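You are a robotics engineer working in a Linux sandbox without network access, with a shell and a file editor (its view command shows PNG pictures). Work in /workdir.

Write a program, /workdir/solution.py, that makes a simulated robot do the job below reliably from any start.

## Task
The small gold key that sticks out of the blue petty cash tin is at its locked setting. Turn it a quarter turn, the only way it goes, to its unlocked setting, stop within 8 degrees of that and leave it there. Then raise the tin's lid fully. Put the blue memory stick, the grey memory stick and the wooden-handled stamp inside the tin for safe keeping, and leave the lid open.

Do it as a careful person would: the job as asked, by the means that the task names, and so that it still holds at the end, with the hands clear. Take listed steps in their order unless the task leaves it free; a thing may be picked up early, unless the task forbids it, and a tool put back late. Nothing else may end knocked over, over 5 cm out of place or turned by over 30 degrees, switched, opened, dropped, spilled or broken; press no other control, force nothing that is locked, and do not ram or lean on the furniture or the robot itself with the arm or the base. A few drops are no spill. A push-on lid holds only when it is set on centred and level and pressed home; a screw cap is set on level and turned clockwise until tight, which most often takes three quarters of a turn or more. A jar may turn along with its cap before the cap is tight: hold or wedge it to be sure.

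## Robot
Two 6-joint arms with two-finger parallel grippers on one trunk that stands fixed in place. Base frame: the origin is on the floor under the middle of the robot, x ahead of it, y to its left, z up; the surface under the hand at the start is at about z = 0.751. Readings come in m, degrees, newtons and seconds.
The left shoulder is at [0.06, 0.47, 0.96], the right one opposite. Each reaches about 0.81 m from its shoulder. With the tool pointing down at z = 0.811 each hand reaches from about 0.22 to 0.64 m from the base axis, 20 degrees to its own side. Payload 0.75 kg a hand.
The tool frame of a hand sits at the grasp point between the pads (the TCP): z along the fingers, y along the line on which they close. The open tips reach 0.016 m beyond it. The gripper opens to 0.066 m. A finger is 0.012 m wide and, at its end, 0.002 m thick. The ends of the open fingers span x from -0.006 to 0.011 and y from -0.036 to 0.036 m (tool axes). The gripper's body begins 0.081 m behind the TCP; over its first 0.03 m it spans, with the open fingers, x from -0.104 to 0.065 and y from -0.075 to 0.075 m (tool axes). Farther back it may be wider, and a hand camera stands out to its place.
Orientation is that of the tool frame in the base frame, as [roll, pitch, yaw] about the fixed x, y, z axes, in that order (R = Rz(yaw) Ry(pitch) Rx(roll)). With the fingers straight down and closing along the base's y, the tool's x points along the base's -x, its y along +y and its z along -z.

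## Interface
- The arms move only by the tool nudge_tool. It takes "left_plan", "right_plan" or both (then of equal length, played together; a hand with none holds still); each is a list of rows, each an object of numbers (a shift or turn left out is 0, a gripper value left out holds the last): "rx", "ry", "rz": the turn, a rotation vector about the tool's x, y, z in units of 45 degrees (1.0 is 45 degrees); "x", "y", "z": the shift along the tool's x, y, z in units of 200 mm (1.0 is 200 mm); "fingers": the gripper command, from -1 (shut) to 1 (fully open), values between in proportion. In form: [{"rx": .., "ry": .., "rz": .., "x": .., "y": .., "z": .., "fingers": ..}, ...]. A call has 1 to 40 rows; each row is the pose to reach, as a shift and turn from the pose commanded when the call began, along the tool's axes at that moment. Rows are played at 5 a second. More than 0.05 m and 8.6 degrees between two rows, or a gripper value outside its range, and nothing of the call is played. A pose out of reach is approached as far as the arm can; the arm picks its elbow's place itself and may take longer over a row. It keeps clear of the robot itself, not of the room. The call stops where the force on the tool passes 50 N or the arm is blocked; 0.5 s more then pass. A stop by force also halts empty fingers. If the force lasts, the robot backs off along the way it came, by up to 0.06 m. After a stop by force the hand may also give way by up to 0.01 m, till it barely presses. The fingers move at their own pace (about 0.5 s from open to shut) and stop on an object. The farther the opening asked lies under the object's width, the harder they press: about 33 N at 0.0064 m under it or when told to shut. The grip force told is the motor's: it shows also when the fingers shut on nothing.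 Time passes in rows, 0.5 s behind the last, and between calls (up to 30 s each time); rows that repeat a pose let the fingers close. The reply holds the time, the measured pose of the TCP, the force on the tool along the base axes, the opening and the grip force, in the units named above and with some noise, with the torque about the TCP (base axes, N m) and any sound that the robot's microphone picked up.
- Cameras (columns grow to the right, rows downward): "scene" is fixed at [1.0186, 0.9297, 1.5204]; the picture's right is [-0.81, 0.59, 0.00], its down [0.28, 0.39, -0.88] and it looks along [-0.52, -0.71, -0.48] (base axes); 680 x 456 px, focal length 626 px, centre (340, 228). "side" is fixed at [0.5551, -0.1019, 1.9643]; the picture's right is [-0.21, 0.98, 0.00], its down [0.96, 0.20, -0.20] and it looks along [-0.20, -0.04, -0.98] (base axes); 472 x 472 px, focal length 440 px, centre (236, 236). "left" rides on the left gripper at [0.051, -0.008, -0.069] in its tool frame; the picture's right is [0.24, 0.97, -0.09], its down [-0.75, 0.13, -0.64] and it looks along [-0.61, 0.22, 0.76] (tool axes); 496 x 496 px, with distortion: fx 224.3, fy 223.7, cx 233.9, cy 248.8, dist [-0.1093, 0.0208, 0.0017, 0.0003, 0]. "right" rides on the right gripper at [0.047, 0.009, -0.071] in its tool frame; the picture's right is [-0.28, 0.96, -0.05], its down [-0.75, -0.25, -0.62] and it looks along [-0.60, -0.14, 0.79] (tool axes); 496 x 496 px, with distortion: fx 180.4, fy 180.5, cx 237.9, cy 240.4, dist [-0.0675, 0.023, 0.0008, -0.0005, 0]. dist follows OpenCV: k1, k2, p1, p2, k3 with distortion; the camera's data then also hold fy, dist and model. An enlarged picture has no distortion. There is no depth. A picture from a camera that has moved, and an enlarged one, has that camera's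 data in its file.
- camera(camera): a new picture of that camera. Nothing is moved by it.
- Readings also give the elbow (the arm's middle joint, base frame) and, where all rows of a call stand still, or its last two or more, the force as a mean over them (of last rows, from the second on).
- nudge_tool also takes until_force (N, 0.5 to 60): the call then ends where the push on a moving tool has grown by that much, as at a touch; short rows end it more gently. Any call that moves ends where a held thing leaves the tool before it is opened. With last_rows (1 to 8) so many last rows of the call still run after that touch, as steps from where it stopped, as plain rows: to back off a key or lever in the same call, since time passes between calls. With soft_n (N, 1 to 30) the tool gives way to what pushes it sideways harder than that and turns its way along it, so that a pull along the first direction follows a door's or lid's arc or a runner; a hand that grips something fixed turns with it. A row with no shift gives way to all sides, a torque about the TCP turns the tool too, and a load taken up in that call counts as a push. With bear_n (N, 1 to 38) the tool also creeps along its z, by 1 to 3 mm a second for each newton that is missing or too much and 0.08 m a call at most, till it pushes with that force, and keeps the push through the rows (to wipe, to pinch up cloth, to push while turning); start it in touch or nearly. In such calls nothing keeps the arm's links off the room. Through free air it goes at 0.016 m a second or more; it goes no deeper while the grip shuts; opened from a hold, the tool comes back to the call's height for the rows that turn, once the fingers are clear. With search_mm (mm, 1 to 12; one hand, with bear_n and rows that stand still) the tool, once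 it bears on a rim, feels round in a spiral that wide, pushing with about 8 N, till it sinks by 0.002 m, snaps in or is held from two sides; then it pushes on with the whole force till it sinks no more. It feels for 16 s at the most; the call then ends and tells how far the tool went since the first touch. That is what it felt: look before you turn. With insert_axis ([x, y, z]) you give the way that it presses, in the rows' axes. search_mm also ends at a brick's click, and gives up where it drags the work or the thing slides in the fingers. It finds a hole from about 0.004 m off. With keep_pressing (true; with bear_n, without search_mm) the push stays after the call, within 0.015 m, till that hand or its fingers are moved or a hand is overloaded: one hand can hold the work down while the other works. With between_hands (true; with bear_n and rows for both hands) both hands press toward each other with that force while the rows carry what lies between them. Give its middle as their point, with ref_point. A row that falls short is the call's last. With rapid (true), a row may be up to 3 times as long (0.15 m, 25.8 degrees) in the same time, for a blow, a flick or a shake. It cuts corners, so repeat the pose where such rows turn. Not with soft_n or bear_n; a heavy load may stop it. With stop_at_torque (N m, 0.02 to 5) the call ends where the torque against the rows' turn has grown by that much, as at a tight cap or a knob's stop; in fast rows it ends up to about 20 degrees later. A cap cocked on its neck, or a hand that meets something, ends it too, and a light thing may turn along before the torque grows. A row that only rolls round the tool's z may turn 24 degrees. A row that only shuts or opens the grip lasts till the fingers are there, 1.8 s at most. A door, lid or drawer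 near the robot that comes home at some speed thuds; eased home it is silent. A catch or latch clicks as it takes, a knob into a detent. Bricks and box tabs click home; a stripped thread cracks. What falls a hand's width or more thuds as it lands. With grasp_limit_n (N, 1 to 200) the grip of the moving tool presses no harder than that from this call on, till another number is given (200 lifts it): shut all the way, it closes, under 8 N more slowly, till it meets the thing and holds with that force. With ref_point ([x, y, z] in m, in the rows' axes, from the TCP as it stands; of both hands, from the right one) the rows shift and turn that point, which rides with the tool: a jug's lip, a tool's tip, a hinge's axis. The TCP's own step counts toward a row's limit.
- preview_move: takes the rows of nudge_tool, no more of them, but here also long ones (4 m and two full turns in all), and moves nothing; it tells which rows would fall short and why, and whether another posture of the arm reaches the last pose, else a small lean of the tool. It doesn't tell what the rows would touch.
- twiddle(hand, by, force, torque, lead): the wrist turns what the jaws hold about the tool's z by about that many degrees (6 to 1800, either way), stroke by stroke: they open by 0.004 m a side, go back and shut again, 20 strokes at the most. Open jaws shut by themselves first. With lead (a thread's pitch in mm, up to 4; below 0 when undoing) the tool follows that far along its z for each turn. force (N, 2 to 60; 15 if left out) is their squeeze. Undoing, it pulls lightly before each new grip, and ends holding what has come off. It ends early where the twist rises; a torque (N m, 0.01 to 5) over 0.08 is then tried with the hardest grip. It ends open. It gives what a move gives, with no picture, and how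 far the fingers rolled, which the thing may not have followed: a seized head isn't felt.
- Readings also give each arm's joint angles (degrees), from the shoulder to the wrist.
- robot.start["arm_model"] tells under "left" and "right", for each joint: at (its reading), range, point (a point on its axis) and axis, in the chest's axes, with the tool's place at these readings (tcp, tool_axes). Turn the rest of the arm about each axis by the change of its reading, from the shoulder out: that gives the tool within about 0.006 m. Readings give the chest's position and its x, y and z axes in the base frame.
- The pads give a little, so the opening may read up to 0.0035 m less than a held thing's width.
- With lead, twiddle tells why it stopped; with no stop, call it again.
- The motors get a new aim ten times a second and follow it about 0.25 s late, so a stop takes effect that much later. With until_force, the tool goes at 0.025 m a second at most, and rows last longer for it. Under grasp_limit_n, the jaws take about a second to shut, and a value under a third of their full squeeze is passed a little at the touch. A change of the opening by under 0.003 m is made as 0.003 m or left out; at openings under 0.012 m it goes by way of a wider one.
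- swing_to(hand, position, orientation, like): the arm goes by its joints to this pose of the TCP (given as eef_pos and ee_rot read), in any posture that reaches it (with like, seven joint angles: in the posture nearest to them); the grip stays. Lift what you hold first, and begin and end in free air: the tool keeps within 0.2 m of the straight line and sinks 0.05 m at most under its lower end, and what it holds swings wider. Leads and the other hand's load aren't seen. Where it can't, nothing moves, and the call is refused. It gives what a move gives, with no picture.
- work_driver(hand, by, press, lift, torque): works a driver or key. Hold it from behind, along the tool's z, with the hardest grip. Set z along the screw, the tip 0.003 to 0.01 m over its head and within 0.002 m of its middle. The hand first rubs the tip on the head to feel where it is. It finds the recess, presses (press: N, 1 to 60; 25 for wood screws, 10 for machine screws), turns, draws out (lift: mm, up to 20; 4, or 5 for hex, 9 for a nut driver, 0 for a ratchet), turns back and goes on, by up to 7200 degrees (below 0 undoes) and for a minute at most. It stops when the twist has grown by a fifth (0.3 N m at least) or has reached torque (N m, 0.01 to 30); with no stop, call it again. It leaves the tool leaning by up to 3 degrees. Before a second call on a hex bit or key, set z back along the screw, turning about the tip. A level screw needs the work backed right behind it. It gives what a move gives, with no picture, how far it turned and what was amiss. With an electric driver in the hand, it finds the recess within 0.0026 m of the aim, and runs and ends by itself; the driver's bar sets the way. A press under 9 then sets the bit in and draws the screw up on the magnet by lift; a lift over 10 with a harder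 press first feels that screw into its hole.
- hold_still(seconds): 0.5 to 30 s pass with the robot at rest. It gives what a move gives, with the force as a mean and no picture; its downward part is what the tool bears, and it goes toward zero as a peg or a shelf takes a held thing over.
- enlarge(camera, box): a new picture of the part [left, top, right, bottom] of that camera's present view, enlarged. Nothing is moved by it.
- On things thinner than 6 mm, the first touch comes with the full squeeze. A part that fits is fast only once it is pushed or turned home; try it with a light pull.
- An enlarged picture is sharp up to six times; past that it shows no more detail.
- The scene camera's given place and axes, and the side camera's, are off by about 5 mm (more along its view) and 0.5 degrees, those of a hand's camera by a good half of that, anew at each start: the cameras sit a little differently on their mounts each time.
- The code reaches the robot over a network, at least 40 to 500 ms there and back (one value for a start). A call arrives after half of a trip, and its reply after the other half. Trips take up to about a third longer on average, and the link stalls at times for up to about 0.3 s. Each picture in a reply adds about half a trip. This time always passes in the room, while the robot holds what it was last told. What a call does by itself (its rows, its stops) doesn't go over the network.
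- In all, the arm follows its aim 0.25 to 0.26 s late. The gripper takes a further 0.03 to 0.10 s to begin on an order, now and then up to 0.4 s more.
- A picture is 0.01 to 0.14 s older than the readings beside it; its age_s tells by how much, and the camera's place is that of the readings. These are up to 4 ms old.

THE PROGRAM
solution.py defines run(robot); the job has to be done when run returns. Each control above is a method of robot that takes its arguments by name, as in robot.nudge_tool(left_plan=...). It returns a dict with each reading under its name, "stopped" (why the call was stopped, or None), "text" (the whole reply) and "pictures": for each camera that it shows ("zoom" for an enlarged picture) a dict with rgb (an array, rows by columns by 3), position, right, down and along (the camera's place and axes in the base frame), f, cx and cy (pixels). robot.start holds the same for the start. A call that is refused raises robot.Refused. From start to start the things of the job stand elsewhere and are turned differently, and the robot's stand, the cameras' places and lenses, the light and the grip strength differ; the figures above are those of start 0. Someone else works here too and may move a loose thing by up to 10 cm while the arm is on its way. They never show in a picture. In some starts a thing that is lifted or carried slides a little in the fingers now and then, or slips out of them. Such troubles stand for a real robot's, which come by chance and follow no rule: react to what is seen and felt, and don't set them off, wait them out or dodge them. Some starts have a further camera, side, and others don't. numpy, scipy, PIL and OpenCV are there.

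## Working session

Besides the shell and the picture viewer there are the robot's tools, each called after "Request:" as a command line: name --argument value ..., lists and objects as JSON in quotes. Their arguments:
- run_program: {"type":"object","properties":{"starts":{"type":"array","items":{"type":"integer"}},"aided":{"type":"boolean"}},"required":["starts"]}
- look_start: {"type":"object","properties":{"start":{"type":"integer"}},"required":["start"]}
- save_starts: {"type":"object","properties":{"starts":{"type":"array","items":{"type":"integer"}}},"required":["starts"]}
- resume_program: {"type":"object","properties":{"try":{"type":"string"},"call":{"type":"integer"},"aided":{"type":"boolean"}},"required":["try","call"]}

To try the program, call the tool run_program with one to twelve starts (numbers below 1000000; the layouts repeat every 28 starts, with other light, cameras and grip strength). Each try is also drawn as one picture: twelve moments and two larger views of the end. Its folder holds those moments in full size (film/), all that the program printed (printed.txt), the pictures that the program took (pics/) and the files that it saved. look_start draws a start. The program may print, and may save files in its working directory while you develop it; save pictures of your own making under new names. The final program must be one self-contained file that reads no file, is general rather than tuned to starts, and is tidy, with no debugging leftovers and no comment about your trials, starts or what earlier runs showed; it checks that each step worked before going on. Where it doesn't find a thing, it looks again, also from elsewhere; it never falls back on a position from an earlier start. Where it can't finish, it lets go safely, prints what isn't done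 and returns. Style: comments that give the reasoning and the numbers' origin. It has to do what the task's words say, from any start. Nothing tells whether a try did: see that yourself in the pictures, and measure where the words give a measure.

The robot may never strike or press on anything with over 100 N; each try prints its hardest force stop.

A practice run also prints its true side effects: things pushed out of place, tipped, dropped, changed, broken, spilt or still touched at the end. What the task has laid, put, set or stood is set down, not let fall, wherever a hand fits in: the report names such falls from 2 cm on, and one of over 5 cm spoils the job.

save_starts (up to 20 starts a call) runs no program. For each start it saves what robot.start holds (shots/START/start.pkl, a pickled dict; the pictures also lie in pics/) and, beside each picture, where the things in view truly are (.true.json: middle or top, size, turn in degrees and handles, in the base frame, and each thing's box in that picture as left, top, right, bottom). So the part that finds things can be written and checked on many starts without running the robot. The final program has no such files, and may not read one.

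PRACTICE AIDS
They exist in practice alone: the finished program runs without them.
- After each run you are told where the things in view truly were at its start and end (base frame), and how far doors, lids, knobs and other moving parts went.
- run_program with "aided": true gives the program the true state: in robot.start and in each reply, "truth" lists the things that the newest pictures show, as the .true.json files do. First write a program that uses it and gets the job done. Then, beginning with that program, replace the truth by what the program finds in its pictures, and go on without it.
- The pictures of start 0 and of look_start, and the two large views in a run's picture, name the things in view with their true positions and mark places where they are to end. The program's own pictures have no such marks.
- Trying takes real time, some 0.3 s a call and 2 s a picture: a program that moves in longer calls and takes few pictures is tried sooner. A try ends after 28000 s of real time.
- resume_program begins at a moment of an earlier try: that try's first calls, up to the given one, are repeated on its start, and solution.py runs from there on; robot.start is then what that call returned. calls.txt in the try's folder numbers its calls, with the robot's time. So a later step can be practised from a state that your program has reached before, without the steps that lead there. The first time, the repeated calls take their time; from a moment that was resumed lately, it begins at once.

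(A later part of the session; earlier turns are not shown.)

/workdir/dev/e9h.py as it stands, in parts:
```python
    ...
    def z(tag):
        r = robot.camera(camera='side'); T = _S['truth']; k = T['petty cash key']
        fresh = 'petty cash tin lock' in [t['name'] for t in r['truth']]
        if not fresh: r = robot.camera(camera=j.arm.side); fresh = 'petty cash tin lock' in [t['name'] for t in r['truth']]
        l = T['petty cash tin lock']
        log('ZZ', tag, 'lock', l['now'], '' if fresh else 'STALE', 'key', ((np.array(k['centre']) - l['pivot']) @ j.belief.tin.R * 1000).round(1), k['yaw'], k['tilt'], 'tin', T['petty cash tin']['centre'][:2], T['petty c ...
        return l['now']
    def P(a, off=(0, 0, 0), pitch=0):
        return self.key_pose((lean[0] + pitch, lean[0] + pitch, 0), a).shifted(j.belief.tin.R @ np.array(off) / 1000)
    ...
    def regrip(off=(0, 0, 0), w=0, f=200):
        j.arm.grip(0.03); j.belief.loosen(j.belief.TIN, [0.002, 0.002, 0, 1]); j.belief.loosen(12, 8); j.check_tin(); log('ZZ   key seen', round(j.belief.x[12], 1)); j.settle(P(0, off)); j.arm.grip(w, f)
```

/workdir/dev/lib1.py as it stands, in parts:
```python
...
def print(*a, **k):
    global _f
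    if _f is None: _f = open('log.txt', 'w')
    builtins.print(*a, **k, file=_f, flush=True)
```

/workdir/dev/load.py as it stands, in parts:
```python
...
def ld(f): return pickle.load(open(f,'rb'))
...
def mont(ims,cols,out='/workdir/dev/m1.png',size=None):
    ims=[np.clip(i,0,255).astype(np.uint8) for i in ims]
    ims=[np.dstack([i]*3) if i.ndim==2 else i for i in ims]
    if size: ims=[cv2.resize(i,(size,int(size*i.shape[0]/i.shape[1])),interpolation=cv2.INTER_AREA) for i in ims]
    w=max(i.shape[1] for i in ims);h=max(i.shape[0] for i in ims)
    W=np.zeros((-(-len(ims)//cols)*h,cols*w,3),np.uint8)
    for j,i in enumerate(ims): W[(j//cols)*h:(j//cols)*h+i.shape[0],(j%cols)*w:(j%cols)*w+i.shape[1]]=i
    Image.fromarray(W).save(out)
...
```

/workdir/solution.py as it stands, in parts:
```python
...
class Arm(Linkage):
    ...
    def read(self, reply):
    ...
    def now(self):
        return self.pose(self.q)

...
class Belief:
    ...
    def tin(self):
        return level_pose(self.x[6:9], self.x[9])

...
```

```bash
cd /workdir; echo -----; cat dev/hooks.py; echo ------; cat dev/e9h.py; echo -----; cat dev/e9b.py; echo ----; cat dev/load.py; cat dev/rep.py
```

```text
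-----


# ---- development hooks
import pickle as _pk, traceback as _tb, sys as _sys
np.set_printoptions(precision=4, suppress=True, linewidth=250)
_S = dict(n=0, truth={}, t=0, calls=0, log=None)
def log(*a):
    if _S['log'] is None: _S['log'] = open('log.txt', 'w')
    _S['log'].write(' '.join(' '.join(map(str, a)).split()) + '\n'); _S['log'].flush()
def _who(k=2):
    f = _sys._getframe(k); o = []
    while f and len(o) < 3:
        if f.f_code.co_name not in ('w', 'go', 'move', 'play', 'send', 'sweep', 'sweep_to', 'run', '<genexpr>', '<lambda>') and f.f_code.co_filename == log.__code__.co_filename: o.append(f.f_code.co_name)
        f = f.f_back
    return '<'.join(o[:2])
class _Robot:
    def __init__(s, r): s._r = r; s.start = r.start; s.Refused = r.Refused; s._t(r.start)
    def _t(s, r):
        for t in r.get('truth') or []: _S['truth'][t['name']] = t
        _S['t'] = r.get('t', _S['t']); _S['last'] = r
    def __getattr__(s, k):
        def call(**kw):
            try: r = getattr(s._r, k)(**kw)
            except s.Refused as e: log('REFUSED', k, e); raise
            _S['calls'] += 1; s._t(r)
            x = [l for l in r['text'].split('\n') if l.startswith('heard')]
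            if x or r['stopped']: log('!!', k, r['stopped'], x)
            return r
        return call
def _wrap(cls, name, after):
    f = getattr(cls, name)
    def w(self, *a, **k):
        r = f(self, *a, **k); after(self, r, *a, **k); return r
    setattr(cls, name, w)
def _play(s, r, path, *a, **k):
    g = s.pose(path[-1]); n = s.now
    log(f"c{_S['calls']} t{_S['t']:.0f} play {_who()} n={len(path)} p={n.p.round(3)} err={((n.p-g.p)*1000).round(1)} {n.gap(g)[1]:.1f}d q={s.q.round(0)} F={s.force.round(0)} w={s.width}")
    _S.setdefault('moves', []).append(dict(path=np.array(path), q=s.q, F=s.force, who=_who(), ok=r))
_wrap(Arm, 'play', _play)
_wrap(Arm, 'grip', lambda s, r, *a, **k: log(f"c{_S['calls']} grip {a} w={s.width} gf={_S['last'].get(s.side+'_finger_force')} p={s.now.p} F={s.force.round(0)}"))
def _pic(j, v, kind, *a, **k):
    _S['n'] += 1; v.n = _S['n']; arm = j.arm
    pic = dict(_S['last']['pictures']['zoom'])
    d = dict(pic=pic, cam=arm.side if kind == 'hand' else kind, truth=dict(_S['truth']), now=_S['last'].get('truth'), x=j.belief.x.copy(), cov=j.belief.cov.copy(), who=_who())
    if arm: d.update(p=arm.reading.p, R=arm.reading.R, q=arm.read_q, w=arm.width)
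    _pk.dump(d, open('v%02d.pkl' % v.n, 'wb')); log(f"c{_S['calls']} PIC v{v.n:02d} {kind} {_who()}")
_wrap(Job, 'picture', _pic)
def _truth():
    T = _S['truth']
    if 'petty cash tin' not in T: return ''
    t = T['petty cash tin']; g = lambda n: T.get(n, {}).get('now')
    return f"TRUE {t['centre'][:2]} {t['foot_top_z'][0]} {wrap(t['yaw']+180)} tilt{t['tilt']} lid {g('petty cash tin lid')} lock {g('petty cash tin lock')}"
def _match(b, r, v, fe, reach):
    f, q = r; o = ''
    if v.kind == 'hand':
        t0 = b.tin.inverse() * b.set_camera(v).tool; t1 = f.tin.inverse() * f.set_camera(v).tool
        o = f"tip {(t1([PAD_X,0,TIP])*1000).round(1)} innov {((t1.p-t0.p)*1000).round(1)} dq {f.x[:6].round(1)}"
    log(f"   match {fe.__name__[:3]} r{reach:.0f} q={q:.2f} tin {f.x[6:9].round(3)} {f.x[9]:.1f} s{f.x[10]:.3f} lid {f.x[11]:.1f} key {f.x[12]:.1f} {o} {_truth()}")
_wrap(Belief, 'match', _match)
_wrap(Job, 'choose', lambda j, r, *a, **k: log('   choose', _who(), r[0] if isinstance(r[0], tuple) and not isinstance(r[0][0], Pose) else '', round(r[1], 1)))
_run = run
def run(robot):
    try: _run(_Robot(robot))
    except BaseException: log('CRASH', _tb.format_exc()); raise
    finally:
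        log('END t', _S['t'], 'calls', _S['calls'], 'pics', _S['n']); _pk.dump(_S.get('moves'), open('moves.pkl', 'wb'))
------
def run(robot):
    j = Job(robot); j.find_tin(); j.take_arm(); self = j
    self.sweep_to(self.viewpoint([-0.03, 0.22, 0.24], 70))
    self.calibrate(self.picture("hand"))
    self.sweep_to(self.viewpoint([0, 0.165, 0.1], 25))
    self.check_tin()
    lean, _ = self.plan_key(self.arm); lean = (lean[0], lean[0], 0)
    self.go(self.key_pose(lean, 0, 0.03), width=0.04)
    self.check_tin()
    self.go(self.key_pose(lean, 0), speed=0.04)
    self.check_tin()
    self.settle(self.key_pose(lean, 0))
    def z(tag):
        r = robot.camera(camera='side'); T = _S['truth']; k = T['petty cash key']
        fresh = 'petty cash tin lock' in [t['name'] for t in r['truth']]
        if not fresh: r = robot.camera(camera=j.arm.side); fresh = 'petty cash tin lock' in [t['name'] for t in r['truth']]
        l = T['petty cash tin lock']
        log('ZZ', tag, 'lock', l['now'], '' if fresh else 'STALE', 'key', ((np.array(k['centre']) - l['pivot']) @ j.belief.tin.R * 1000).round(1), k['yaw'], k['tilt'], 'tin', T['petty cash tin']['centre'][:2], T['petty cash tin']['yaw'], 'w', j.arm.width)
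        return l['now']
    def P(a, off=(0, 0, 0), pitch=0):
        return self.key_pose((lean[0] + pitch, lean[0] + pitch, 0), a).shifted(j.belief.tin.R @ np.array(off) / 1000)
    mv = j.arm.move
    def regrip(off=(0, 0, 0), w=0, f=200):
        j.arm.grip(0.03); j.belief.loosen(j.belief.TIN, [0.002, 0.002, 0, 1]); j.belief.loosen(12, 8); j.check_tin(); log('ZZ   key seen', round(j.belief.x[12], 1)); j.settle(P(0, off)); j.arm.grip(w, f)
-----
    j.arm.grip(0.003); z('fork')
    for a in (15, 25, 32): mv(P(a)); z(('fork', a))
    mv(P(-25)); z('back'); mv(P(0))
    j.arm.grip(0.02); mv(P(0, (0, 30, 0))); j.arm.grip(0); mv(P(0, (0, 17, 0)), speed=0.02); z('pushed'); mv(P(0, (0, 30, 0))); j.arm.grip(0.03); mv(P(0))
    regrip(); mv(P(20)); z('after push'); mv(P(-18)); mv(P(0))
    for off in ((0, 0, 3), (0, 0, -3), (0, 3, 0)):
        regrip(); mv(P(0, off)); mv(P(20, off)); z(off); mv(P(-18)); mv(P(0))
    regrip((0, -5, 0)); mv(P(20, (0, -6, 0))); z('deep 20'); mv(P(28, (0, -6, 0))); z('deep 28'); mv(P(-18, (0, -5, 0))); mv(P(0, (0, -5, 0)))
    regrip((0, 6, 0)); mv(P(20, (0, 6, 0))); z('shallow 20'); mv(P(28, (0, 6, 0))); z('shallow 28'); mv(P(36, (0, 6, 0))); z('shallow 36')
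----
import glob,pickle,json,numpy as np,cv2,sys,time
from PIL import Image
np.set_printoptions(precision=4,suppress=True,linewidth=200)
for _f in sorted(glob.glob('/workdir/src/*.py')):
    exec(compile(open(_f).read(),_f,'exec'))
def ld(f): return pickle.load(open(f,'rb'))
def true_tin(T):
    t=T['petty cash tin']; p=np.array(t['centre']); p[2]=t['foot_top_z'][0]
    return level_pose(p,t['yaw']+180)
def shot(s):
    T={}
    for f in glob.glob(f'/workdir/shots/{s}/pics/*.true.json'):
        for t in json.load(open(f))['things']: T[t['name']]=t
    return ld(f'/workdir/shots/{s}/start.pkl'),T
SHOTS=sorted(int(f.split('/')[-1]) for f in glob.glob('/workdir/shots/*'))
def mont(ims,cols,out='/workdir/dev/m1.png',size=None):
    ims=[np.clip(i,0,255).astype(np.uint8) for i in ims]
    ims=[np.dstack([i]*3) if i.ndim==2 else i for i in ims]
    if size: ims=[cv2.resize(i,(size,int(size*i.shape[0]/i.shape[1])),interpolation=cv2.INTER_AREA) for i in ims]
    w=max(i.shape[1] for i in ims);h=max(i.shape[0] for i in ims)
    W=np.zeros((-(-len(ims)//cols)*h,cols*w,3),np.uint8)
    for j,i in enumerate(ims): W[(j//cols)*h:(j//cols)*h+i.shape[0],(j%cols)*w:(j%cols)*w+i.shape[1]]=i
    Image.fromarray(W).save(out)
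def dots(im,px,c,r=1):
    for x,y in np.reshape(px,(-1,2)): cv2.circle(im,(int(round(x)),int(round(y))),r,c,-1)
class FakeArm(Linkage):
    def __init__(s,d):
        super().__init__(ld('/workdir/shots/0/start.pkl'),d['cam']); s.reading=Pose(d['p'],d['R']); s.read_q=s.solve([s.reading])[0]; s.width=d['w']
def view_of(d):
    return View(d['pic'],'hand',FakeArm(d)) if d['cam'] in('left','right') else View(d['pic'],d['cam'])
def draw_tin(v,b,reach=3):
    b.set_camera(v); im=v.rgb.copy(); im[v.hidden]*=[1,.6,.6]
    for part,c in BLUE_PARTS+METAL_PARTS:
        cv2.polylines(im,[cv2.convexHull(np.clip(v.project(b.placed(c,part)),-1e4,1e4).astype(np.float32)).round().astype(np.int32)],True,(255,255,0),1)
    dots(im,tin_edges(v,b,reach)[2],(255,0,0),1); return im
def rep(f,a,b,n=1):
    f='/workdir/src/'+f; s=open(f).read(); assert s.count(a)==n,(f,a,s.count(a)); open(f,'w').write(s.replace(a,b))
def cut(f,a,b,new):
    f='/workdir/src/'+f; s=open(f).read(); i=s.index(a); j=s.index(b,i+1) if b else len(s); open(f,'w').write(s[:i]+new+s[j:])
```

```bash
cd /workdir && for d in runs/013_start0 runs/013_start23 runs/014_start23; do echo == $d; grep -hE "^(ZZ|!!)" $d/log.txt | cut -c1-200; done
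```

```text
== runs/013_start0
ZZ open TRUE [0.535, 0.017] 0.855 6.0 tilt0 lid -0.0 lock 0.0 key [0.527, 0.108, 0.888] -174.0 90 [0.877, 0.899] w 0.04 tip [ 0.2 91.6 33.8]
ZZ shut TRUE [0.536, 0.017] 0.855 5.0 tilt0 lid -0.0 lock -0.0 key [0.527, 0.108, 0.888] -175.0 90 [0.877, 0.899] w 0.0014 tip [ 0.7 90.6 33.5]
ZZ -8 TRUE [0.536, 0.017] 0.855 6.0 tilt0 lid -0.0 lock -0.0 key [0.527, 0.108, 0.888] -174.0 90 [0.877, 0.899] w 0.0014 tip [-0.1 91.1 33.4]
ZZ -16 TRUE [0.536, 0.017] 0.855 6.0 tilt0 lid -0.0 lock -0.0 key [0.527, 0.108, 0.888] -174.0 90 [0.877, 0.899] w 0.0014 tip [-0.5 91.1 33.6]
ZZ -24 TRUE [0.535, 0.017] 0.855 6.0 tilt0 lid -0.0 lock -0.0 key [0.526, 0.108, 0.888] -174.0 90 [0.877, 0.898] w 0.0017 tip [-1. 91.5 33.3]
ZZ 0 TRUE [0.535, 0.018] 0.855 6.0 tilt0 lid -0.0 lock 0.1 key [0.526, 0.108, 0.888] -174.0 90 [0.877, 0.899] w 0.0011 tip [-1.1 92.1 33.2]
ZZ 8 TRUE [0.535, 0.018] 0.855 6.0 tilt0 lid -0.0 lock 0.1 key [0.526, 0.108, 0.888] -174.0 90 [0.877, 0.899] w 0.0011 tip [-0.6 92.2 33.3]
ZZ 16 TRUE [0.535, 0.018] 0.855 6.0 tilt0 lid -0.0 lock 0.3 key [0.526, 0.108, 0.888] -174.0 90 [0.877, 0.899] w 0.0011 tip [-0.4 92.1 33.2]
ZZ 24 TRUE [0.535, 0.018] 0.855 6.0 tilt0 lid -0.0 lock 0.8 key [0.526, 0.108, 0.888] -174.0 90 [0.877, 0.898] w 0.0014 tip [-0.2 92. 33.1]
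== runs/013_start23
ZZ open TRUE [0.482, 0.05] 0.859 6.0 tilt0 lid -0.0 lock 0.0 key [0.472, 0.141, 0.892] -174.0 90 [0.881, 0.903] w 0.04 tip [-0.7 90.7 32.8]
ZZ shut TRUE [0.482, 0.05] 0.859 6.0 tilt0 lid -0.0 lock 0.0 key [0.472, 0.141, 0.892] -174.0 90 [0.881, 0.903] w 0.0008 tip [-0.4 91.2 31.7]
ZZ -8 TRUE [0.482, 0.05] 0.859 6.0 tilt0 lid -0.0 lock -0.0 key [0.472, 0.141, 0.892] -174.0 90 [0.881, 0.903] w 0.0008 tip [-0.3 91.2 31.7]
ZZ -16 TRUE [0.482, 0.05] 0.859 6.0 tilt0 lid -0.0 lock -0.0 key [0.472, 0.141, 0.892] -174.0 90 [0.881, 0.903] w 0.0008 tip [-0.5 91.6 31.5]
ZZ -24 TRUE [0.481, 0.05] 0.859 6.0 tilt0 lid -0.0 lock -0.0 key [0.471, 0.14, 0.892] -174.0 89 [0.882, 0.903] w 0.0013 tip [-2. 91.2 31.8]
ZZ 0 TRUE [0.481, 0.05] 0.859 6.0 tilt0 lid -0.0 lock 0.1 key [0.472, 0.14, 0.893] -174.0 89 [0.881, 0.904] w 0.001 tip [-1.2 91. 31.9]
ZZ 8 TRUE [0.481, 0.05] 0.859 6.0 tilt0 lid -0.0 lock 0.1 key [0.471, 0.14, 0.893] -174.0 89 [0.881, 0.904] w 0.001 tip [-1.4 91.1 32. ]
ZZ 16 TRUE [0.481, 0.05] 0.859 6.0 tilt0 lid -0.0 lock 0.2 key [0.471, 0.14, 0.893] -174.0 89 [0.881, 0.904] w 0.001 tip [-1.3 91. 32.2]
ZZ 24 TRUE [0.481, 0.05] 0.859 6.0 tilt0 lid -0.0 lock 0.4 key [0.472, 0.14, 0.893] -173.0 88 [0.882, 0.904] w 0.0013 tip [-1.1 91. 32.2]
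== runs/014_start23
ZZ fork lock 0.0 key [-1. 21.2 0. ] -173.0 90 tin [0.482, 0.05] -174.0 w 0.0021
ZZ ('fork', 15) lock 0.1 key [-1. 21.2 0. ] -173.0 90 tin [0.482, 0.05] -174.0 w 0.0036
ZZ ('fork', 25) lock 0.1 key [ 0. 21.1 1. ] -173.0 89 tin [0.481, 0.05] -174.0 w 0.0039
!! nudge_tool stopped in row 2 (left hand): the held thing left the tool; the commanded pose is now the measured one []
ZZ ('fork', 32) lock 0.2 key [ 0. 21.1 1. ] -174.0 89 tin [0.482, 0.05] -174.0 w 0.0023
!! swing_to stopped (left hand): the held thing left the tool; the commanded pose is now the measured one []
!! nudge_tool stopped in row 1 (left hand): the held thing left the tool; the commanded pose is now the measured one []
ZZ back lock 0.4 key [ 0. 21.1 0. ] -174.0 90 tin [0.482, 0.05] -174.0 w 0.0047
!! nudge_tool stopped in row 1 (left hand): the held thing left the tool; the commanded pose is now the measured one []
ZZ pushed lock 0.0 key [ 0. 21.1 0. ] -174.0 90 tin [0.482, 0.049] -174.0 w 0.0
ZZ key seen 16.3
ZZ after push lock 0.3 key [-0.1 21.1 0. ] -174.0 90 tin [0.481, 0.049] -174.0 w 0.0008
ZZ key seen 8.3
ZZ (0, 0, 3) lock 0.3 key [-1. 21.2 0. ] -173.0 90 tin [0.48, 0.05] -173.0 w 0.0008
ZZ key seen 7.2
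ZZ (0, 0, -3) lock 0.2 key [-0.9 21.2 0. ] -174.0 90 tin [0.481, 0.049] -174.0 w 0.0008
ZZ key seen 8.6
ZZ (0, 3, 0) lock 0.2 key [ 0.1 21.1 0. ] -173.0 90 tin [0.479, 0.052] -173.0 w 0.0008
ZZ key seen 7.4
ZZ deep 20 lock 0.2 key [-0.9 21.2 0. ] -174.0 90 tin [0.48, 0.05] -174.0 w 0.0013
ZZ deep 28 lock 0.4 key [-1. 20.2 0. ] -173.0 90 tin [0.481, 0.049] -173.0 w 0.0021
ZZ key seen 7.8
ZZ shallow 20 lock 0.3 key [-0.7 21.2 0. ] -173.0 90 tin [0.48, 0.049] -173.0 w 0.0008
ZZ shallow 28 lock 0.5 key [-0.7 21.2 1. ] -172.0 89 tin [0.48, 0.048] -173.0 w 0.001
ZZ shallow 36 lock 0.6 key [ 0.3 21.1 1. ] -171.0 87 tin [0.482, 0.048] -173.0 w 0.0013
```

```bash
cd /workdir && for d in runs/012_start40 runs/012_start23; do echo == $d; grep -hE "^(ZZ|!!)" $d/log.txt | cut -c1-200; done; tail -22 runs/012_start40/calls.txt | cut -c1-200; python3 - <<'E'
import json,glob
for s in (0,23,12,18):
    for t in json.load(open(f'/workdir/shots/{s}/pics/'+[f.split('/')[-1] for f in glob.glob(f'/workdir/shots/{s}/pics/*scene*.true.json')][0]))['things']:
        if 'lock' in t['name'] or 'key' in t['name'] or (s==0 and 'lid' in t['name']): print(s,t)
E
```

```text
== runs/012_start40
ZZ open TRUE [0.462, 0.305] 0.849 44.0 tilt0 lid -0.0 lock 0.0 key [0.399, 0.37, 0.881] -136.0 90 [0.87, 0.892] w 0.0399 tip [ 0.2 92. 33.1]
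ZZ shut TRUE [0.462, 0.305] 0.849 44.0 tilt0 lid -0.0 lock -0.0 key [0.399, 0.37, 0.881] -136.0 90 [0.87, 0.892] w 0.0013 tip [-0.2 91.1 31.6]
ZZ (0, 8) TRUE [0.462, 0.305] 0.849 44.0 tilt0 lid -0.0 lock 0.0 key [0.398, 0.371, 0.882] -136.0 90 [0.87, 0.893] w 0.0013 tip [-0.5 92.4 31.6]
ZZ (0, 16) TRUE [0.462, 0.305] 0.849 44.0 tilt0 lid -0.0 lock 0.1 key [0.398, 0.371, 0.882] -136.0 90 [0.871, 0.893] w 0.0013 tip [-0.6 92.3 31.9]
ZZ (0.002, 8) TRUE [0.463, 0.305] 0.849 44.0 tilt0 lid -0.0 lock 0.0 key [0.399, 0.37, 0.882] -136.0 90 [0.87, 0.893] w 0.0013 tip [-0.5 90.6 31.7]
ZZ (0.002, 16) TRUE [0.463, 0.305] 0.849 44.0 tilt0 lid -0.0 lock 0.0 key [0.399, 0.37, 0.882] -136.0 90 [0.871, 0.893] w 0.0013 tip [-0.5 90.5 32.1]
ZZ (0.004, 8) TRUE [0.464, 0.303] 0.849 44.0 tilt0 lid -0.0 lock 0.0 key [0.4, 0.369, 0.882] -136.0 90 [0.87, 0.893] w 0.0013 tip [-0.7 89.1 31.8]
ZZ (0.004, 16) TRUE [0.464, 0.303] 0.849 44.0 tilt0 lid -0.0 lock 0.0 key [0.401, 0.368, 0.882] -136.0 89 [0.871, 0.893] w 0.0013 tip [-0.8 88.8 31.7]
ZZ (0.004, 24) TRUE [0.464, 0.303] 0.849 44.0 tilt0 lid -0.0 lock 0.3 key [0.401, 0.368, 0.882] -135.0 88 [0.871, 0.893] w 0.002 tip [-1. 88.2 32.2]
ZZ (0.004, 32) TRUE [0.464, 0.302] 0.849 44.0 tilt0 lid -0.0 lock 0.4 key [0.401, 0.368, 0.882] -135.0 87 [0.871, 0.893] w 0.0023 tip [-2. 88.2 32. ]
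ZZ (0.004, 45) TRUE [0.466, 0.303] 0.849 42.0 tilt0 lid -0.0 lock 0.4 key [0.406, 0.371, 0.883] -134.0 86 [0.873, 0.893] w 0.0023 tip [-0.1 88.9 30.2]
ZZ (0.004, 60) TRUE [0.467, 0.301] 0.849 42.0 tilt0 lid -0.0 lock 0.3 key [0.406, 0.369, 0.882] -137.0 89 [0.875, 0.888] w 0.002 tip [-0.9 89.4 29.9]
ZZ (0.004, 90) TRUE [0.468, 0.298] 0.849 42.0 tilt0 lid -0.0 lock 0.2 key [0.407, 0.366, 0.881] -155.0 90 [0.88, 0.883] w 0.0013 tip [-1.1 88.6 33. ]
ZZ (0.004, 105) TRUE [0.47, 0.298] 0.849 42.0 tilt0 lid -0.0 lock 0.0 key [0.409, 0.365, 0.881] 46.0 91 [0.877, 0.886] w 0.002 tip [ 0. 88.2 33.9]
ZZ released TRUE [0.47, 0.297] 0.849 42.0 tilt0 lid -0.0 lock 0.0 key [0.409, 0.365, 0.881] 46.0 91 [0.877, 0.886] w 0.0201 tip [ 0.1 88.3 33.5]
== runs/012_start23
ZZ open TRUE [0.482, 0.05] 0.859 6.0 tilt0 lid -0.0 lock 0.0 key [0.472, 0.141, 0.892] -174.0 90 [0.881, 0.903] w 0.04 tip [-0.6 90.7 34.1]
ZZ shut TRUE [0.482, 0.05] 0.859 6.0 tilt0 lid -0.0 lock -0.0 key [0.472, 0.141, 0.892] -174.0 90 [0.881, 0.903] w 0.0008 tip [-0.2 90.8 32.8]
ZZ (0, 8) TRUE [0.482, 0.05] 0.859 6.0 tilt0 lid -0.0 lock 0.1 key [0.472, 0.141, 0.892] -173.0 90 [0.881, 0.903] w 0.0008 tip [-0.5 91. 32.7]
ZZ (0, 16) TRUE [0.482, 0.05] 0.859 6.0 tilt0 lid -0.0 lock 0.2 key [0.472, 0.141, 0.892] -174.0 90 [0.881, 0.903] w 0.0008 tip [-0.2 91.3 32.8]
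ZZ (0.002, 8) TRUE [0.482, 0.049] 0.859 6.0 tilt0 lid -0.0 lock 0.1 key [0.473, 0.14, 0.892] -173.0 90 [0.881, 0.903] w 0.0008 tip [ 0.4 90.4 32.9]
ZZ (0.002, 16) TRUE [0.482, 0.049] 0.859 6.0 tilt0 lid -0.0 lock 0.2 key [0.473, 0.14, 0.892] -174.0 90 [0.881, 0.903] w 0.0008 tip [ 0.3 89.9 33. ]
ZZ (0.004, 8) TRUE [0.483, 0.047] 0.859 6.0 tilt0 lid -0.0 lock 0.1 key [0.474, 0.138, 0.892] -173.0 90 [0.881, 0.903] w 0.0008 tip [ 0.9 88. 33. ]
ZZ (0.004, 16) TRUE [0.482, 0.047] 0.859 6.0 tilt0 lid -0.0 lock 0.2 key [0.473, 0.138, 0.892] -174.0 90 [0.881, 0.903] w 0.0008 tip [ 0.2 88. 33.1]
ZZ (0.004, 24) TRUE [0.482, 0.047] 0.859 6.0 tilt0 lid -0.0 lock 0.3 key [0.472, 0.137, 0.893] -173.0 89 [0.882, 0.904] w 0.0013 tip [-0.7 87.7 33.1]
ZZ (0.004, 32) TRUE [0.482, 0.047] 0.859 6.0 tilt0 lid -0.0 lock 0.5 key [0.472, 0.137, 0.893] -173.0 89 [0.882, 0.903] w 0.0018 tip [-0.1 87.4 33.4]
ZZ (0.004, 45) TRUE [0.481, 0.045] 0.859 7.0 tilt0 lid -0.0 lock 0.5 key [0.471, 0.136, 0.892] -174.0 90 [0.883, 0.901] w 0.0023 tip [ 1. 87.3 34.8]
ZZ (0.004, 60) TRUE [0.48, 0.044] 0.859 7.0 tilt0 lid -0.0 lock 0.4 key [0.468, 0.134, 0.89] -176.0 96 [0.878, 0.903] w 0.0039 tip [ 1.9 87.9 37.4]
!! nudge_tool stopped in row 6 (left hand): the held thing left the tool; the commanded pose is now the measured one []
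ZZ (0.004, 90) TRUE [0.478, 0.044] 0.859 8.0 tilt0 lid -0.0 lock 0.0 key [0.465, 0.134, 0.891] -172.0 93 [0.879, 0.904] w 0.0 tip [ 2.5 89. 35.4]
ZZ (0.004, 105) TRUE [0.478, 0.044] 0.859 8.0 tilt0 lid -0.0 lock 0.0 key [0.465, 0.134, 0.892] -172.0 92 [0.88, 0.903] w 0.0 tip [ 2.5 88.4 34.3]
ZZ released TRUE [0.478, 0.044] 0.859 8.0 tilt0 lid -0.0 lock 0.0 key [0.465, 0.134, 0.892] -172.0 92 [0.88, 0.903] w 0.0198 tip [ 2.1 88.3 33.8]
25 25.6 s enlarge
26 27.0 s nudge_tool
27 27.9 s nudge_tool
28 29.0 s nudge_tool
29 29.1 s enlarge
30 30.4 s nudge_tool
31 30.5 s enlarge
32 32.0 s nudge_tool
33 33.5 s nudge_tool
34 33.7 s enlarge
35 34.9 s nudge_tool
36 35.0 s enlarge
37 36.4 s nudge_tool
38 36.6 s enlarge
39 38.0 s nudge_tool
40 38.2 s enlarge
41 40.2 s nudge_tool
42 40.3 s enlarge
43 42.2 s nudge_tool
44 42.4 s enlarge
45 43.6 s nudge_tool
46 43.8 s enlarge
0 {'name': 'petty cash tin lock', 'centre': [0.529, 0.09, 0.889], 'moves': 'turns', 'axis': [-0.1, 1.0, 0.0], 'pivot': [0.529, 0.087, 0.888], 'now': 0.0, 'shut_open': [0.0, 90.0], 'box': [288, 282, 296, 291]}
0 {'name': 'petty cash tin lid', 'centre': [0.535, 0.02, 0.931], 'handles': [[0.527, 0.104, 0.915]], 'moves': 'turns', 'axis': [1.0, 0.1, 0.0], 'pivot': [0.544, -0.069, 0.909], 'now': -0.0, 'shut_open': [0.0, 105.0], 'box': [185, 215, 342, 301]}
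0 {'name': 'petty cash key', 'centre': [0.527, 0.108, 0.888], 'size': [0.002, 0.022, 0.042], 'yaw': -174.0, 'tilt': 90, 'foot_top_z': [0.877, 0.899], 'box': [293, 284, 302, 297]}
0 {'name': 'laptop lid', 'centre': [0.553, -0.583, 0.876], 'handles': [[0.498, -0.573, 0.989]], 'moves': 'turns', 'axis': [-0.18, -0.98, 0.0], 'pivot': [0.619, -0.596, 0.766], 'now': 116.3, 'shut_open': [0.0, 116.0], 'box': [113, 108, 177, 251]}
23 {'name': 'petty cash tin lock', 'centre': [0.475, 0.123, 0.894], 'moves': 'turns', 'axis': [-0.1, 0.99, 0.0], 'pivot': [0.475, 0.12, 0.892], 'now': 0.0, 'shut_open': [0.0, 90.0], 'box': [275, 280, 288, 294]}
23 {'name': 'petty cash key', 'centre': [0.472, 0.141, 0.892], 'size': [0.002, 0.022, 0.042], 'yaw': -174.0, 'tilt': 90, 'foot_top_z': [0.881, 0.903], 'box': [283, 287, 290, 301]}
12 {'name': 'petty cash tin lock', 'centre': [0.412, 0.358, 0.883], 'moves': 'turns', 'axis': [-0.7, 0.72, 0.0], 'pivot': [0.414, 0.355, 0.881], 'now': 0.0, 'shut_open': [0.0, 90.0], 'box': [283, 277, 291, 285]}
12 {'name': 'petty cash key', 'centre': [0.399, 0.37, 0.881], 'size': [0.002, 0.022, 0.042], 'yaw': -136.0, 'tilt': 90, 'foot_top_z': [0.87, 0.892], 'box': [287, 279, 295, 292]}
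18 {'name': 'petty cash tin lock', 'centre': [0.525, -0.349, 0.894], 'moves': 'turns', 'axis': [0.07, 1.0, 0.0], 'pivot': [0.524, -0.353, 0.892], 'now': 0.0, 'shut_open': [0.0, 90.0], 'box': [150, 269, 162, 280]}
18 {'name': 'petty cash key', 'centre': [0.526, -0.331, 0.892], 'size': [0.002, 0.022, 0.042], 'yaw': 176.0, 'tilt': 90, 'foot_top_z': [0.881, 0.903], 'box': [160, 273, 168, 283]}
```

```bash
cd /workdir && python3 - <<'E'
s=open('dev/e9h.py').read()
s=s.replace("""    def z(tag):
""","""    def z(tag):
        h = j.arm.read(robot.hold_still(seconds=1.0)); tq = np.array(h[j.arm.side + '_torque']) @ j.belief.tin.R
        roll = np.degrees(np.arctan2(*(-(j.belief.tin.R.T @ j.arm.now.R[:, 0])[[0, 2]])))
""").replace("'w', j.arm.width)","'w', j.arm.width, 'gf', h[j.arm.side+'_finger_force'], 'roll %.1f' % roll, 'T', tq.round(2), 'F', (j.arm.force @ j.belief.tin.R).round(0), 'h', round(1000*np.diff(k['foot_top_z'])[0]), 'tt', T['petty cash tin']['tilt'], T['petty cash tin']['foot_top_z'])")
open('dev/e9h.py','w').write(s)
E
cat > dev/e9b.py <<'E'
    o = (0, 6, 0)
    regrip(o); z('shut')
    for a in range(4, 37, 4):
        mv(P(a, o)); l = z(a)
    if l > 5:
        for a in (42, 48, 40, 30, 20, 10, 0, -10, -20, 0, 8, 16, 20, 24, 28, 32):
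            mv(P(a, o)); z(a)
    else:
        robot.hold_still(seconds=25); z('held')
        for a in (28, 20, 12, 4, -4):
            mv(P(a, o)); z(a)
E
cat src/*.py dev/e9h.py dev/e9b.py dev/hooks.py > solution.py
```

```text
(no output)
```

Request:
run_program --starts '[0,23]' --aided true

```text
start 0: the program ran to its end; ended at 96 s after 96 calls; force stops 0; side effects: cash key is still touched; picture: runs/015_start0/film.png
truly, at the start (base frame, m): petty cash tin lock middle [0.529, 0.09, 0.889], turned to 0.0 degrees (shut 0.0, open 90.0); petty cash tin lid middle [0.535, 0.02, 0.931], turned to -0.0 degrees (shut 0.0, open 105.0); backup memory stick middle [0.429, 0.224, 0.755], turned 93.0 degrees; archive memory stick middle [0.678, 0.212, 0.755], turned 91.0 degrees; petty cash tin middle [0.535, 0.017, 0.881], turned -174.0 degrees; paid stamp middle [0.303, 0.22, 0.79], turned 86.0 degrees; petty cash key middle [0.527, 0.108, 0.888], turned -174.0 degrees; laptop lid middle [0.553, -0.583, 0.876], turned to 116.3 degrees (shut 0.0, open 116.0)
truly, at the end (base frame, m): petty cash tin lock middle [0.529, 0.09, 0.889], turned to 17.9 degrees (shut 0.0, open 90.0); petty cash tin lid middle [0.535, 0.02, 0.931], turned to -0.0 degrees (shut 0.0, open 105.0); backup memory stick middle [0.429, 0.224, 0.755], turned 93.0 degrees; archive memory stick middle [0.678, 0.212, 0.755], turned 91.0 degrees; petty cash tin middle [0.535, 0.017, 0.881], turned -174.0 degrees; paid stamp middle [0.303, 0.22, 0.79], turned 86.0 degrees; petty cash key middle [0.526, 0.108, 0.888], turned -174.0 degrees; ream of paper middle [0.533, 0.002, 0.829], turned -175.0 degrees; ream of paper middle [0.533, 0.002, 0.777], turned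 -177.0 degrees; water bottle middle [0.819, 0.279, 0.857], turned 144.0 degrees; lid middle [0.819, 0.279, 0.961], turned 144.0 degrees; mug middle [0.863, 0.072, 0.801], turned -160.0 degrees; laptop lid middle [0.553, -0.583, 0.876], turned to 116.3 degrees (shut 0.0, open 116.0); mug middle [0.859, -0.128, 0.801], turned -112.0 degrees; water glass middle [0.938, 0.204, 0.8], turned 69.0 degrees; forecast sheet middle [0.739, -0.234, 0.751], its own corners [[0.849, -0.379, 0.751], [0.913, -0.178, 0.751], [0.63, -0.089, 0.751], [0.566, -0.289, 0.751]], 100% lying open
truly, parts that move: petty cash tin lock turns from 0 (shut) to 90 (open) degrees: 0 at the start, 0 to 35.2 on the way, 17.9 at the end; petty cash tin lid turns from 0 (shut) to 105 (open) degrees: -0 at the start, -0 to -0 on the way, -0 at the end; laptop lid turns from 0 (shut) to 116 (open) degrees: 116.3 at the start, 116.3 to 116.3 on the way, 116.3 at the end

start 23: the program ran to its end; ended at 101 s after 65 calls; force stops 0; side effects: cash key is still touched; picture: runs/015_start23/film.png
truly, at the start (base frame, m): petty cash tin lock middle [0.475, 0.123, 0.894], turned to 0.0 degrees (shut 0.0, open 90.0); petty cash tin lid middle [0.482, 0.053, 0.936], turned to -0.0 degrees (shut 0.0, open 105.0); backup memory stick middle [0.36, 0.204, 0.759], turned 97.0 degrees; archive memory stick middle [0.638, 0.209, 0.759], turned 93.0 degrees; petty cash tin middle [0.482, 0.05, 0.886], turned -174.0 degrees; paid stamp middle [0.299, 0.275, 0.794], turned -129.0 degrees; petty cash key middle [0.472, 0.141, 0.892], turned -174.0 degrees; laptop lid middle [0.555, -0.568, 0.881], turned to 116.3 degrees (shut 0.0, open 116.0)
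truly, at the end (base frame, m): petty cash tin lock middle [0.475, 0.124, 0.894], turned to -0.0 degrees (shut 0.0, open 90.0); petty cash tin lid middle [0.482, 0.053, 0.936], turned to -0.0 degrees (shut 0.0, open 105.0); backup memory stick middle [0.36, 0.204, 0.759], turned 97.0 degrees; archive memory stick middle [0.638, 0.209, 0.759], turned 93.0 degrees; petty cash tin middle [0.483, 0.051, 0.886], turned -174.0 degrees; paid stamp middle [0.299, 0.275, 0.794], turned -129.0 degrees; petty cash key middle [0.473, 0.141, 0.893], turned -174.0 degrees; ream of paper middle [0.497, 0.015, 0.833], turned -172.0 degrees; ream of paper middle [0.497, 0.015, 0.781], turned -173.0 degrees; pen pot middle [0.749, 0.319, 0.807], turned 174.0 degrees; water glass middle [0.809, 0.188, 0.8], turned 119.0 degrees; laptop lid middle [0.555, -0.568, 0.881], turned to 116.3 degrees (shut 0.0, open 116.0); water bottle middle [0.833, 0.36, 0.862], turned 92.0 degrees; lid middle [0.833, 0.36, 0.965], turned 92.0 degrees
truly, parts that move: petty cash tin lock turns from 0 (shut) to 90 (open) degrees: 0 at the start, 0 to 0.6 on the way, -0 at the end; petty cash tin lid turns from 0 (shut) to 105 (open) degrees: -0 at the start, -0 to -0 on the way, -0 at the end; laptop lid turns from 0 (shut) to 116 (open) degrees: 116.3 at the start, 116.3 to 116.3 on the way, 116.3 at the end
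```

```bash
cd /workdir && for d in runs/015*; do echo == $d; grep -hE "^(ZZ|!!|CRASH)" $d/log.txt | cut -c1-220; done
```

```text
== runs/015_start0
ZZ key seen 4.1
ZZ shut lock 0.1 key [ 0.1 21.1 0. ] -174.0 90 tin [0.535, 0.017] -174.0 w 0.0008 gf 32.8 roll 0.2 T [ 0.11 -0.08 0.25] F [ 3. -2. -2.] h 22 tt 0 [0.855, 0.908]
ZZ 4 lock 0.2 key [ 0.1 21.1 0. ] -174.0 90 tin [0.535, 0.017] -174.0 w 0.0008 gf 32.2 roll 3.6 T [ 0.04 -0.11 0. ] F [-11. 6. 2.] h 22 tt 0 [0.855, 0.908]
ZZ 8 lock 0.2 key [ 0.1 21.1 0. ] -174.0 90 tin [0.535, 0.017] -174.0 w 0.0008 gf 32.9 roll 7.6 T [-0.13 -0.15 -0.4 ] F [-5. 4. 2.] h 22 tt 0 [0.855, 0.908]
ZZ 12 lock 0.3 key [ 0.1 21.1 0. ] -174.0 90 tin [0.535, 0.017] -174.0 w 0.0008 gf 33.2 roll 11.6 T [ 0.31 -0.06 0.38] F [-17. 7. 5.] h 22 tt 0 [0.855, 0.908]
ZZ 16 lock 0.3 key [ 0.1 21.1 0. ] -174.0 90 tin [0.536, 0.017] -174.0 w 0.0008 gf 33.1 roll 15.6 T [-0.16 -0.07 -0.14] F [-8. 4. 0.] h 22 tt 0 [0.855, 0.908]
ZZ 20 lock 0.5 key [ 0.1 21.1 0. ] -174.0 89 tin [0.534, 0.017] -174.0 w 0.0008 gf 33.1 roll 19.5 T [ 0.03 -0.19 0.01] F [-6. 4. 0.] h 22 tt 0 [0.855, 0.908]
ZZ 24 lock 11.4 key [ 0.1 21.1 0. ] -174.0 89 tin [0.535, 0.017] -174.0 w 0.0008 gf 33.3 roll 23.6 T [-0.08 -0.14 -0.34] F [-7. 5. 4.] h 22 tt 0 [0.855, 0.908]
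ZZ 28 lock 15.7 key [ 0.1 21.1 0. ] -174.0 89 tin [0.535, 0.017] -174.0 w 0.0008 gf 33.1 roll 27.8 T [-0.18 -0.15 -0.41] F [-7. 4. 3.] h 21 tt 0 [0.855, 0.908]
ZZ 32 lock 19.6 key [ 0.1 21.1 0. ] -174.0 89 tin [0.535, 0.017] -174.0 w 0.0008 gf 33.1 roll 31.7 T [ 0.44 -0.11 0.2 ] F [-11. 4. 6.] h 20 tt 0 [0.855, 0.908]
ZZ 36 lock 23.7 key [ 0.1 21.1 0. ] -174.0 89 tin [0.535, 0.017] -174.0 w 0.0008 gf 33.1 roll 35.8 T [-0.36 -0.06 -0.1 ] F [ 4. -1. -3.] h 20 tt 0 [0.855, 0.908]
ZZ 42 lock 29.6 key [ 0.1 21.1 0. ] -174.0 89 tin [0.535, 0.017] -174.0 w 0.0008 gf 32.8 roll 41.8 T [-0.31 -0.05 -0.08] F [-10. 3. 0.] h 18 tt 0 [0.855, 0.908]
ZZ 48 lock 35.2 key [ 0.1 21.1 0. ] -174.0 89 tin [0.534, 0.017] -174.0 w 0.0008 gf 33.2 roll 47.6 T [-0.12 -0.04 0.03] F [-13. 5. 2.] h 17 tt 0 [0.855, 0.908]
ZZ 40 lock 32.4 key [ 0.1 21.1 0. ] -175.0 89 tin [0.534, 0.017] -174.0 w 0.0008 gf 33.6 roll 40.4 T [0.26 0.07 0.17] F [-5. 2. -0.] h 18 tt 0 [0.855, 0.908]
ZZ 30 lock 23.0 key [ 0.1 21.1 0. ] -175.0 89 tin [0.534, 0.017] -174.0 w 0.0008 gf 32.9 roll 30.4 T [0.14 0.11 0.22] F [ 6. -2. -1.] h 20 tt 0 [0.855, 0.908]
ZZ 20 lock 13.3 key [ 1. 21. 0.] -175.0 89 tin [0.534, 0.017] -174.0 w 0.0008 gf 32.8 roll 20.0 T [-0.22 0.04 -0.37] F [16. -6. -4.] h 22 tt 0 [0.855, 0.908]
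ZZ 10 lock 10.1 key [ 0.1 21.1 0. ] -175.0 89 tin [0.535, 0.017] -174.0 w 0.0008 gf 33.0 roll 10.1 T [-0.19 0.07 -0.35] F [15. -5. -5.] h 22 tt 0 [0.855, 0.908]
ZZ 0 lock 9.7 key [ 0.1 21.1 0. ] -175.0 89 tin [0.535, 0.017] -174.0 w 0.0008 gf 33.4 roll 0.2 T [0.3 0.06 0. ] F [10. -4. 0.] h 23 tt 0 [0.855, 0.908]
ZZ -10 lock 8.2 key [ 0.1 21.1 0. ] -175.0 90 tin [0.535, 0.017] -174.0 w 0.0008 gf 33.3 roll -9.2 T [-0.07 0.13 -0.1 ] F [10. -4. 0.] h 22 tt 0 [0.855, 0.908]
ZZ -20 lock 2.3 key [ 0.1 21.1 -1. ] -174.0 91 tin [0.535, 0.017] -174.0 w 0.0008 gf 32.9 roll -19.2 T [-0.17 0.19 -0.13] F [-3. 0. -1.] h 22 tt 0 [0.855, 0.908]
ZZ 0 lock 2.3 key [ 0.1 21.1 -1. ] -175.0 91 tin [0.535, 0.017] -174.0 w 0.0008 gf 33.5 roll -0.3 T [-0.03 -0.14 -0.36] F [-12. 5. 0.] h 23 tt 0 [0.855, 0.908]
ZZ 8 lock 2.4 key [ 0.1 21.1 -1. ] -175.0 91 tin [0.535, 0.017] -174.0 w 0.0008 gf 33.5 roll 7.9 T [ 0.49 -0.15 0.09] F [-17. 7. 8.] h 23 tt 0 [0.855, 0.908]
ZZ 16 lock 2.4 key [ 0.1 21.1 -1. ] -175.0 91 tin [0.535, 0.017] -174.0 w 0.0008 gf 33.1 roll 15.6 T [-0.14 -0.11 -0.3 ] F [ 7. -2. -1.] h 23 tt 0 [0.855, 0.908]
ZZ 20 lock 2.5 key [ 0.1 21.1 0. ] -175.0 90 tin [0.535, 0.017] -174.0 w 0.0008 gf 32.8 roll 19.6 T [ 0.03 -0.09 -0.04] F [ 3. -1. 0.] h 21 tt 0 [0.855, 0.908]
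ZZ 24 lock 2.6 key [ 0.1 21.1 0. ] -174.0 89 tin [0.534, 0.017] -174.0 w 0.0008 gf 33.0 roll 23.2 T [-0. -0.22 -0.1 ] F [-7. 3. 0.] h 22 tt 0 [0.855, 0.908]
ZZ 28 lock 13.6 key [ 0.1 21.1 0. ] -174.0 89 tin [0.535, 0.017] -174.0 w 0.0008 gf 32.8 roll 27.7 T [-0.18 -0.09 -0.4 ] F [2. 1. 4.] h 22 tt 0 [0.855, 0.908]
ZZ 32 lock 17.9 key [ 0.1 21.1 0. ] -174.0 89 tin [0.535, 0.017] -174.0 w 0.0008 gf 32.9 roll 31.6 T [-0.19 -0.1 -0.13] F [ 7. -3. -0.] h 20 tt 0 [0.855, 0.908]
== runs/015_start23
ZZ key seen 6.0
ZZ shut lock -0.0 key [ 0. 21.1 0. ] -174.0 90 tin [0.482, 0.05] -174.0 w 0.0008 gf 32.7 roll -0.3 T [ 0.06 -0.01 0.05] F [14. -6. -5.] h 22 tt 0 [0.859, 0.912]
ZZ 4 lock 0.1 key [ 0. 21.1 0. ] -174.0 90 tin [0.482, 0.05] -174.0 w 0.0008 gf 32.6 roll 3.6 T [-0.2 -0.1 -0.32] F [ 9. -2. 0.] h 22 tt 0 [0.859, 0.912]
ZZ 8 lock 0.1 key [ 0. 21.1 0. ] -174.0 90 tin [0.482, 0.05] -174.0 w 0.0008 gf 32.9 roll 8.1 T [-0.4 -0.08 -0.19] F [-6. 3. 0.] h 22 tt 0 [0.859, 0.912]
ZZ 12 lock 0.1 key [ 0. 21.1 0. ] -174.0 90 tin [0.482, 0.05] -174.0 w 0.0008 gf 33.2 roll 11.6 T [-0.4 -0.1 -0.07] F [-9. 3. 6.] h 22 tt 0 [0.859, 0.912]
ZZ 16 lock 0.2 key [ 0. 21.1 0. ] -174.0 90 tin [0.482, 0.05] -174.0 w 0.0008 gf 33.1 roll 15.6 T [-0.3 -0.14 -0.04] F [-11. 4. 6.] h 22 tt 0 [0.859, 0.912]
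ZZ 20 lock 0.2 key [ 0. 21.1 0. ] -174.0 91 tin [0.482, 0.05] -174.0 w 0.0008 gf 32.9 roll 19.6 T [-0.06 -0.17 -0.05] F [-11. 4. 7.] h 22 tt 0 [0.859, 0.912]
ZZ 24 lock 0.4 key [ 0. 21.1 0. ] -175.0 92 tin [0.482, 0.05] -174.0 w 0.0008 gf 32.8 roll 23.1 T [-0.05 -0.23 0. ] F [-6. 2. 3.] h 22 tt 0 [0.859, 0.912]
ZZ 28 lock 0.5 key [-1. 21.2 0. ] -174.0 90 tin [0.482, 0.05] -174.0 w 0.001 gf 33.1 roll 27.2 T [-0.05 -0.22 -0.22] F [-10. 4. 4.] h 21 tt 0 [0.859, 0.912]
ZZ 32 lock 0.5 key [ 0. 21.1 1. ] -173.0 89 tin [0.483, 0.05] -174.0 w 0.001 gf 33.5 roll 31.1 T [-0.02 -0.3 0.07] F [ 5. -1. 5.] h 21 tt 0 [0.859, 0.912]
ZZ 36 lock 0.6 key [ 0. 21.1 1. ] -173.0 88 tin [0.482, 0.05] -174.0 w 0.001 gf 33.6 roll 34.8 T [ 0.17 -0.37 0.38] F [-12. 2. 6.] h 21 tt 0 [0.859, 0.912]
ZZ held lock 0.6 key [ 0. 21.1 1. ] -172.0 87 tin [0.483, 0.051] -174.0 w 0.001 gf 33.0 roll 35.0 T [ 0.05 -0.25 0.25] F [-10. 3. 6.] h 22 tt 0 [0.859, 0.912]
ZZ 28 lock 0.4 key [ 0. 21.1 1. ] -173.0 87 tin [0.483, 0.051] -174.0 w 0.001 gf 32.9 roll 27.2 T [-0.44 -0.18 0.16] F [12. -3. -3.] h 22 tt 0 [0.859, 0.912]
ZZ 20 lock 0.2 key [ 0. 21.1 1. ] -173.0 88 tin [0.483, 0.051] -174.0 w 0.0008 gf 33.1 roll 19.5 T [ 0.07 -0.11 0.12] F [12. -3. -1.] h 23 tt 0 [0.859, 0.912]
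ZZ 12 lock -0.0 key [ 0. 21.1 1. ] -174.0 88 tin [0.483, 0.051] -174.0 w 0.0008 gf 32.0 roll 12.3 T [-0.17 0.09 0.18] F [10. -2. -0.] h 23 tt 0 [0.859, 0.912]
ZZ 4 lock -0.0 key [ 0. 21.1 1. ] -174.0 88 tin [0.483, 0.051] -174.0 w 0.0008 gf 33.1 roll 3.9 T [-0.15 0.1 -0.11] F [12. -3. -0.] h 23 tt 0 [0.859, 0.912]
ZZ -4 lock -0.0 key [ 0. 21.1 1. ] -174.0 88 tin [0.483, 0.051] -174.0 w 0.0008 gf 32.8 roll -3.9 T [-0.24 0.08 -0.21] F [12. -1. 0.] h 23 tt 0 [0.859, 0.912]
```

```bash
cd /workdir && ls runs/008_start0 runs/008_start0/pics runs/007_start9 | head -100
```

```text
runs/007_start9:
calls.txt
film
film.png
h0z.pkl
h1z.pkl
h2z.pkl
h5z.pkl
h6z.pkl
h7z.pkl
h8z.pkl
log.pkl
open_scene.pkl
open_side.pkl
pics
printed.txt
shut_scene.pkl
shut_side.pkl
solution.py
z100.pkl
z30.pkl
z60.pkl
z65.pkl
z70.pkl
z75.pkl
z80.pkl
z85.pkl
z90.pkl
z95.pkl
zt.pkl

runs/008_start0:
calls.txt
film
film.png
h100z.pkl
h110z.pkl
h30z.pkl
h5z.pkl
h60z.pkl
h6z.pkl
h70z.pkl
h80z.pkl
h8z.pkl
h90z.pkl
log.pkl
log.txt
open_scene.pkl
open_side.pkl
pics
printed.txt
solution.py
z100.pkl
z110.pkl
z30.pkl
z60.pkl
z70.pkl
z80.pkl
z90.pkl
zp-1.pkl
zp1.pkl
zp2.pkl
zp3.pkl
zp4.pkl
zq-1.pkl
zq1.pkl
zq2.pkl
zq3.pkl
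zq4.pkl
zt.pkl

runs/008_start0/pics:
000_left.json
000_left.png
000_right.json
000_right.png
000_scene.json
000_scene.png
000_side.json
000_side.png
012_zoom.json
012_zoom.png
016_zoom.json
016_zoom.png
023_zoom.json
023_zoom.png
026_zoom.json
026_zoom.png
034_zoom.json
034_zoom.png
037_zoom.json
037_zoom.png
044_zoom.json
044_zoom.png
048_zoom.json
048_zoom.png
055_zoom.json
055_zoom.png
058_zoom.json
058_zoom.png
```

```bash
cd /workdir && python3 - <<'E'
exec(open('dev/load.py').read())
ims=[]
for n in ('h30z','h60z','h8z','open_side','open_scene','z90'):
    d=ld(f'runs/008_start0/{n}.pkl'); p=d.get('pic',d); ims.append(np.array(p['rgb']))
    print(n,[t for t in (d.get('truth') or []) if not isinstance(t,str) and 'lock' in t['name']])
mont(ims,3,size=500)
E
```

```text
h30z []
h60z []
h8z []
open_side []
open_scene []
z90 []
```

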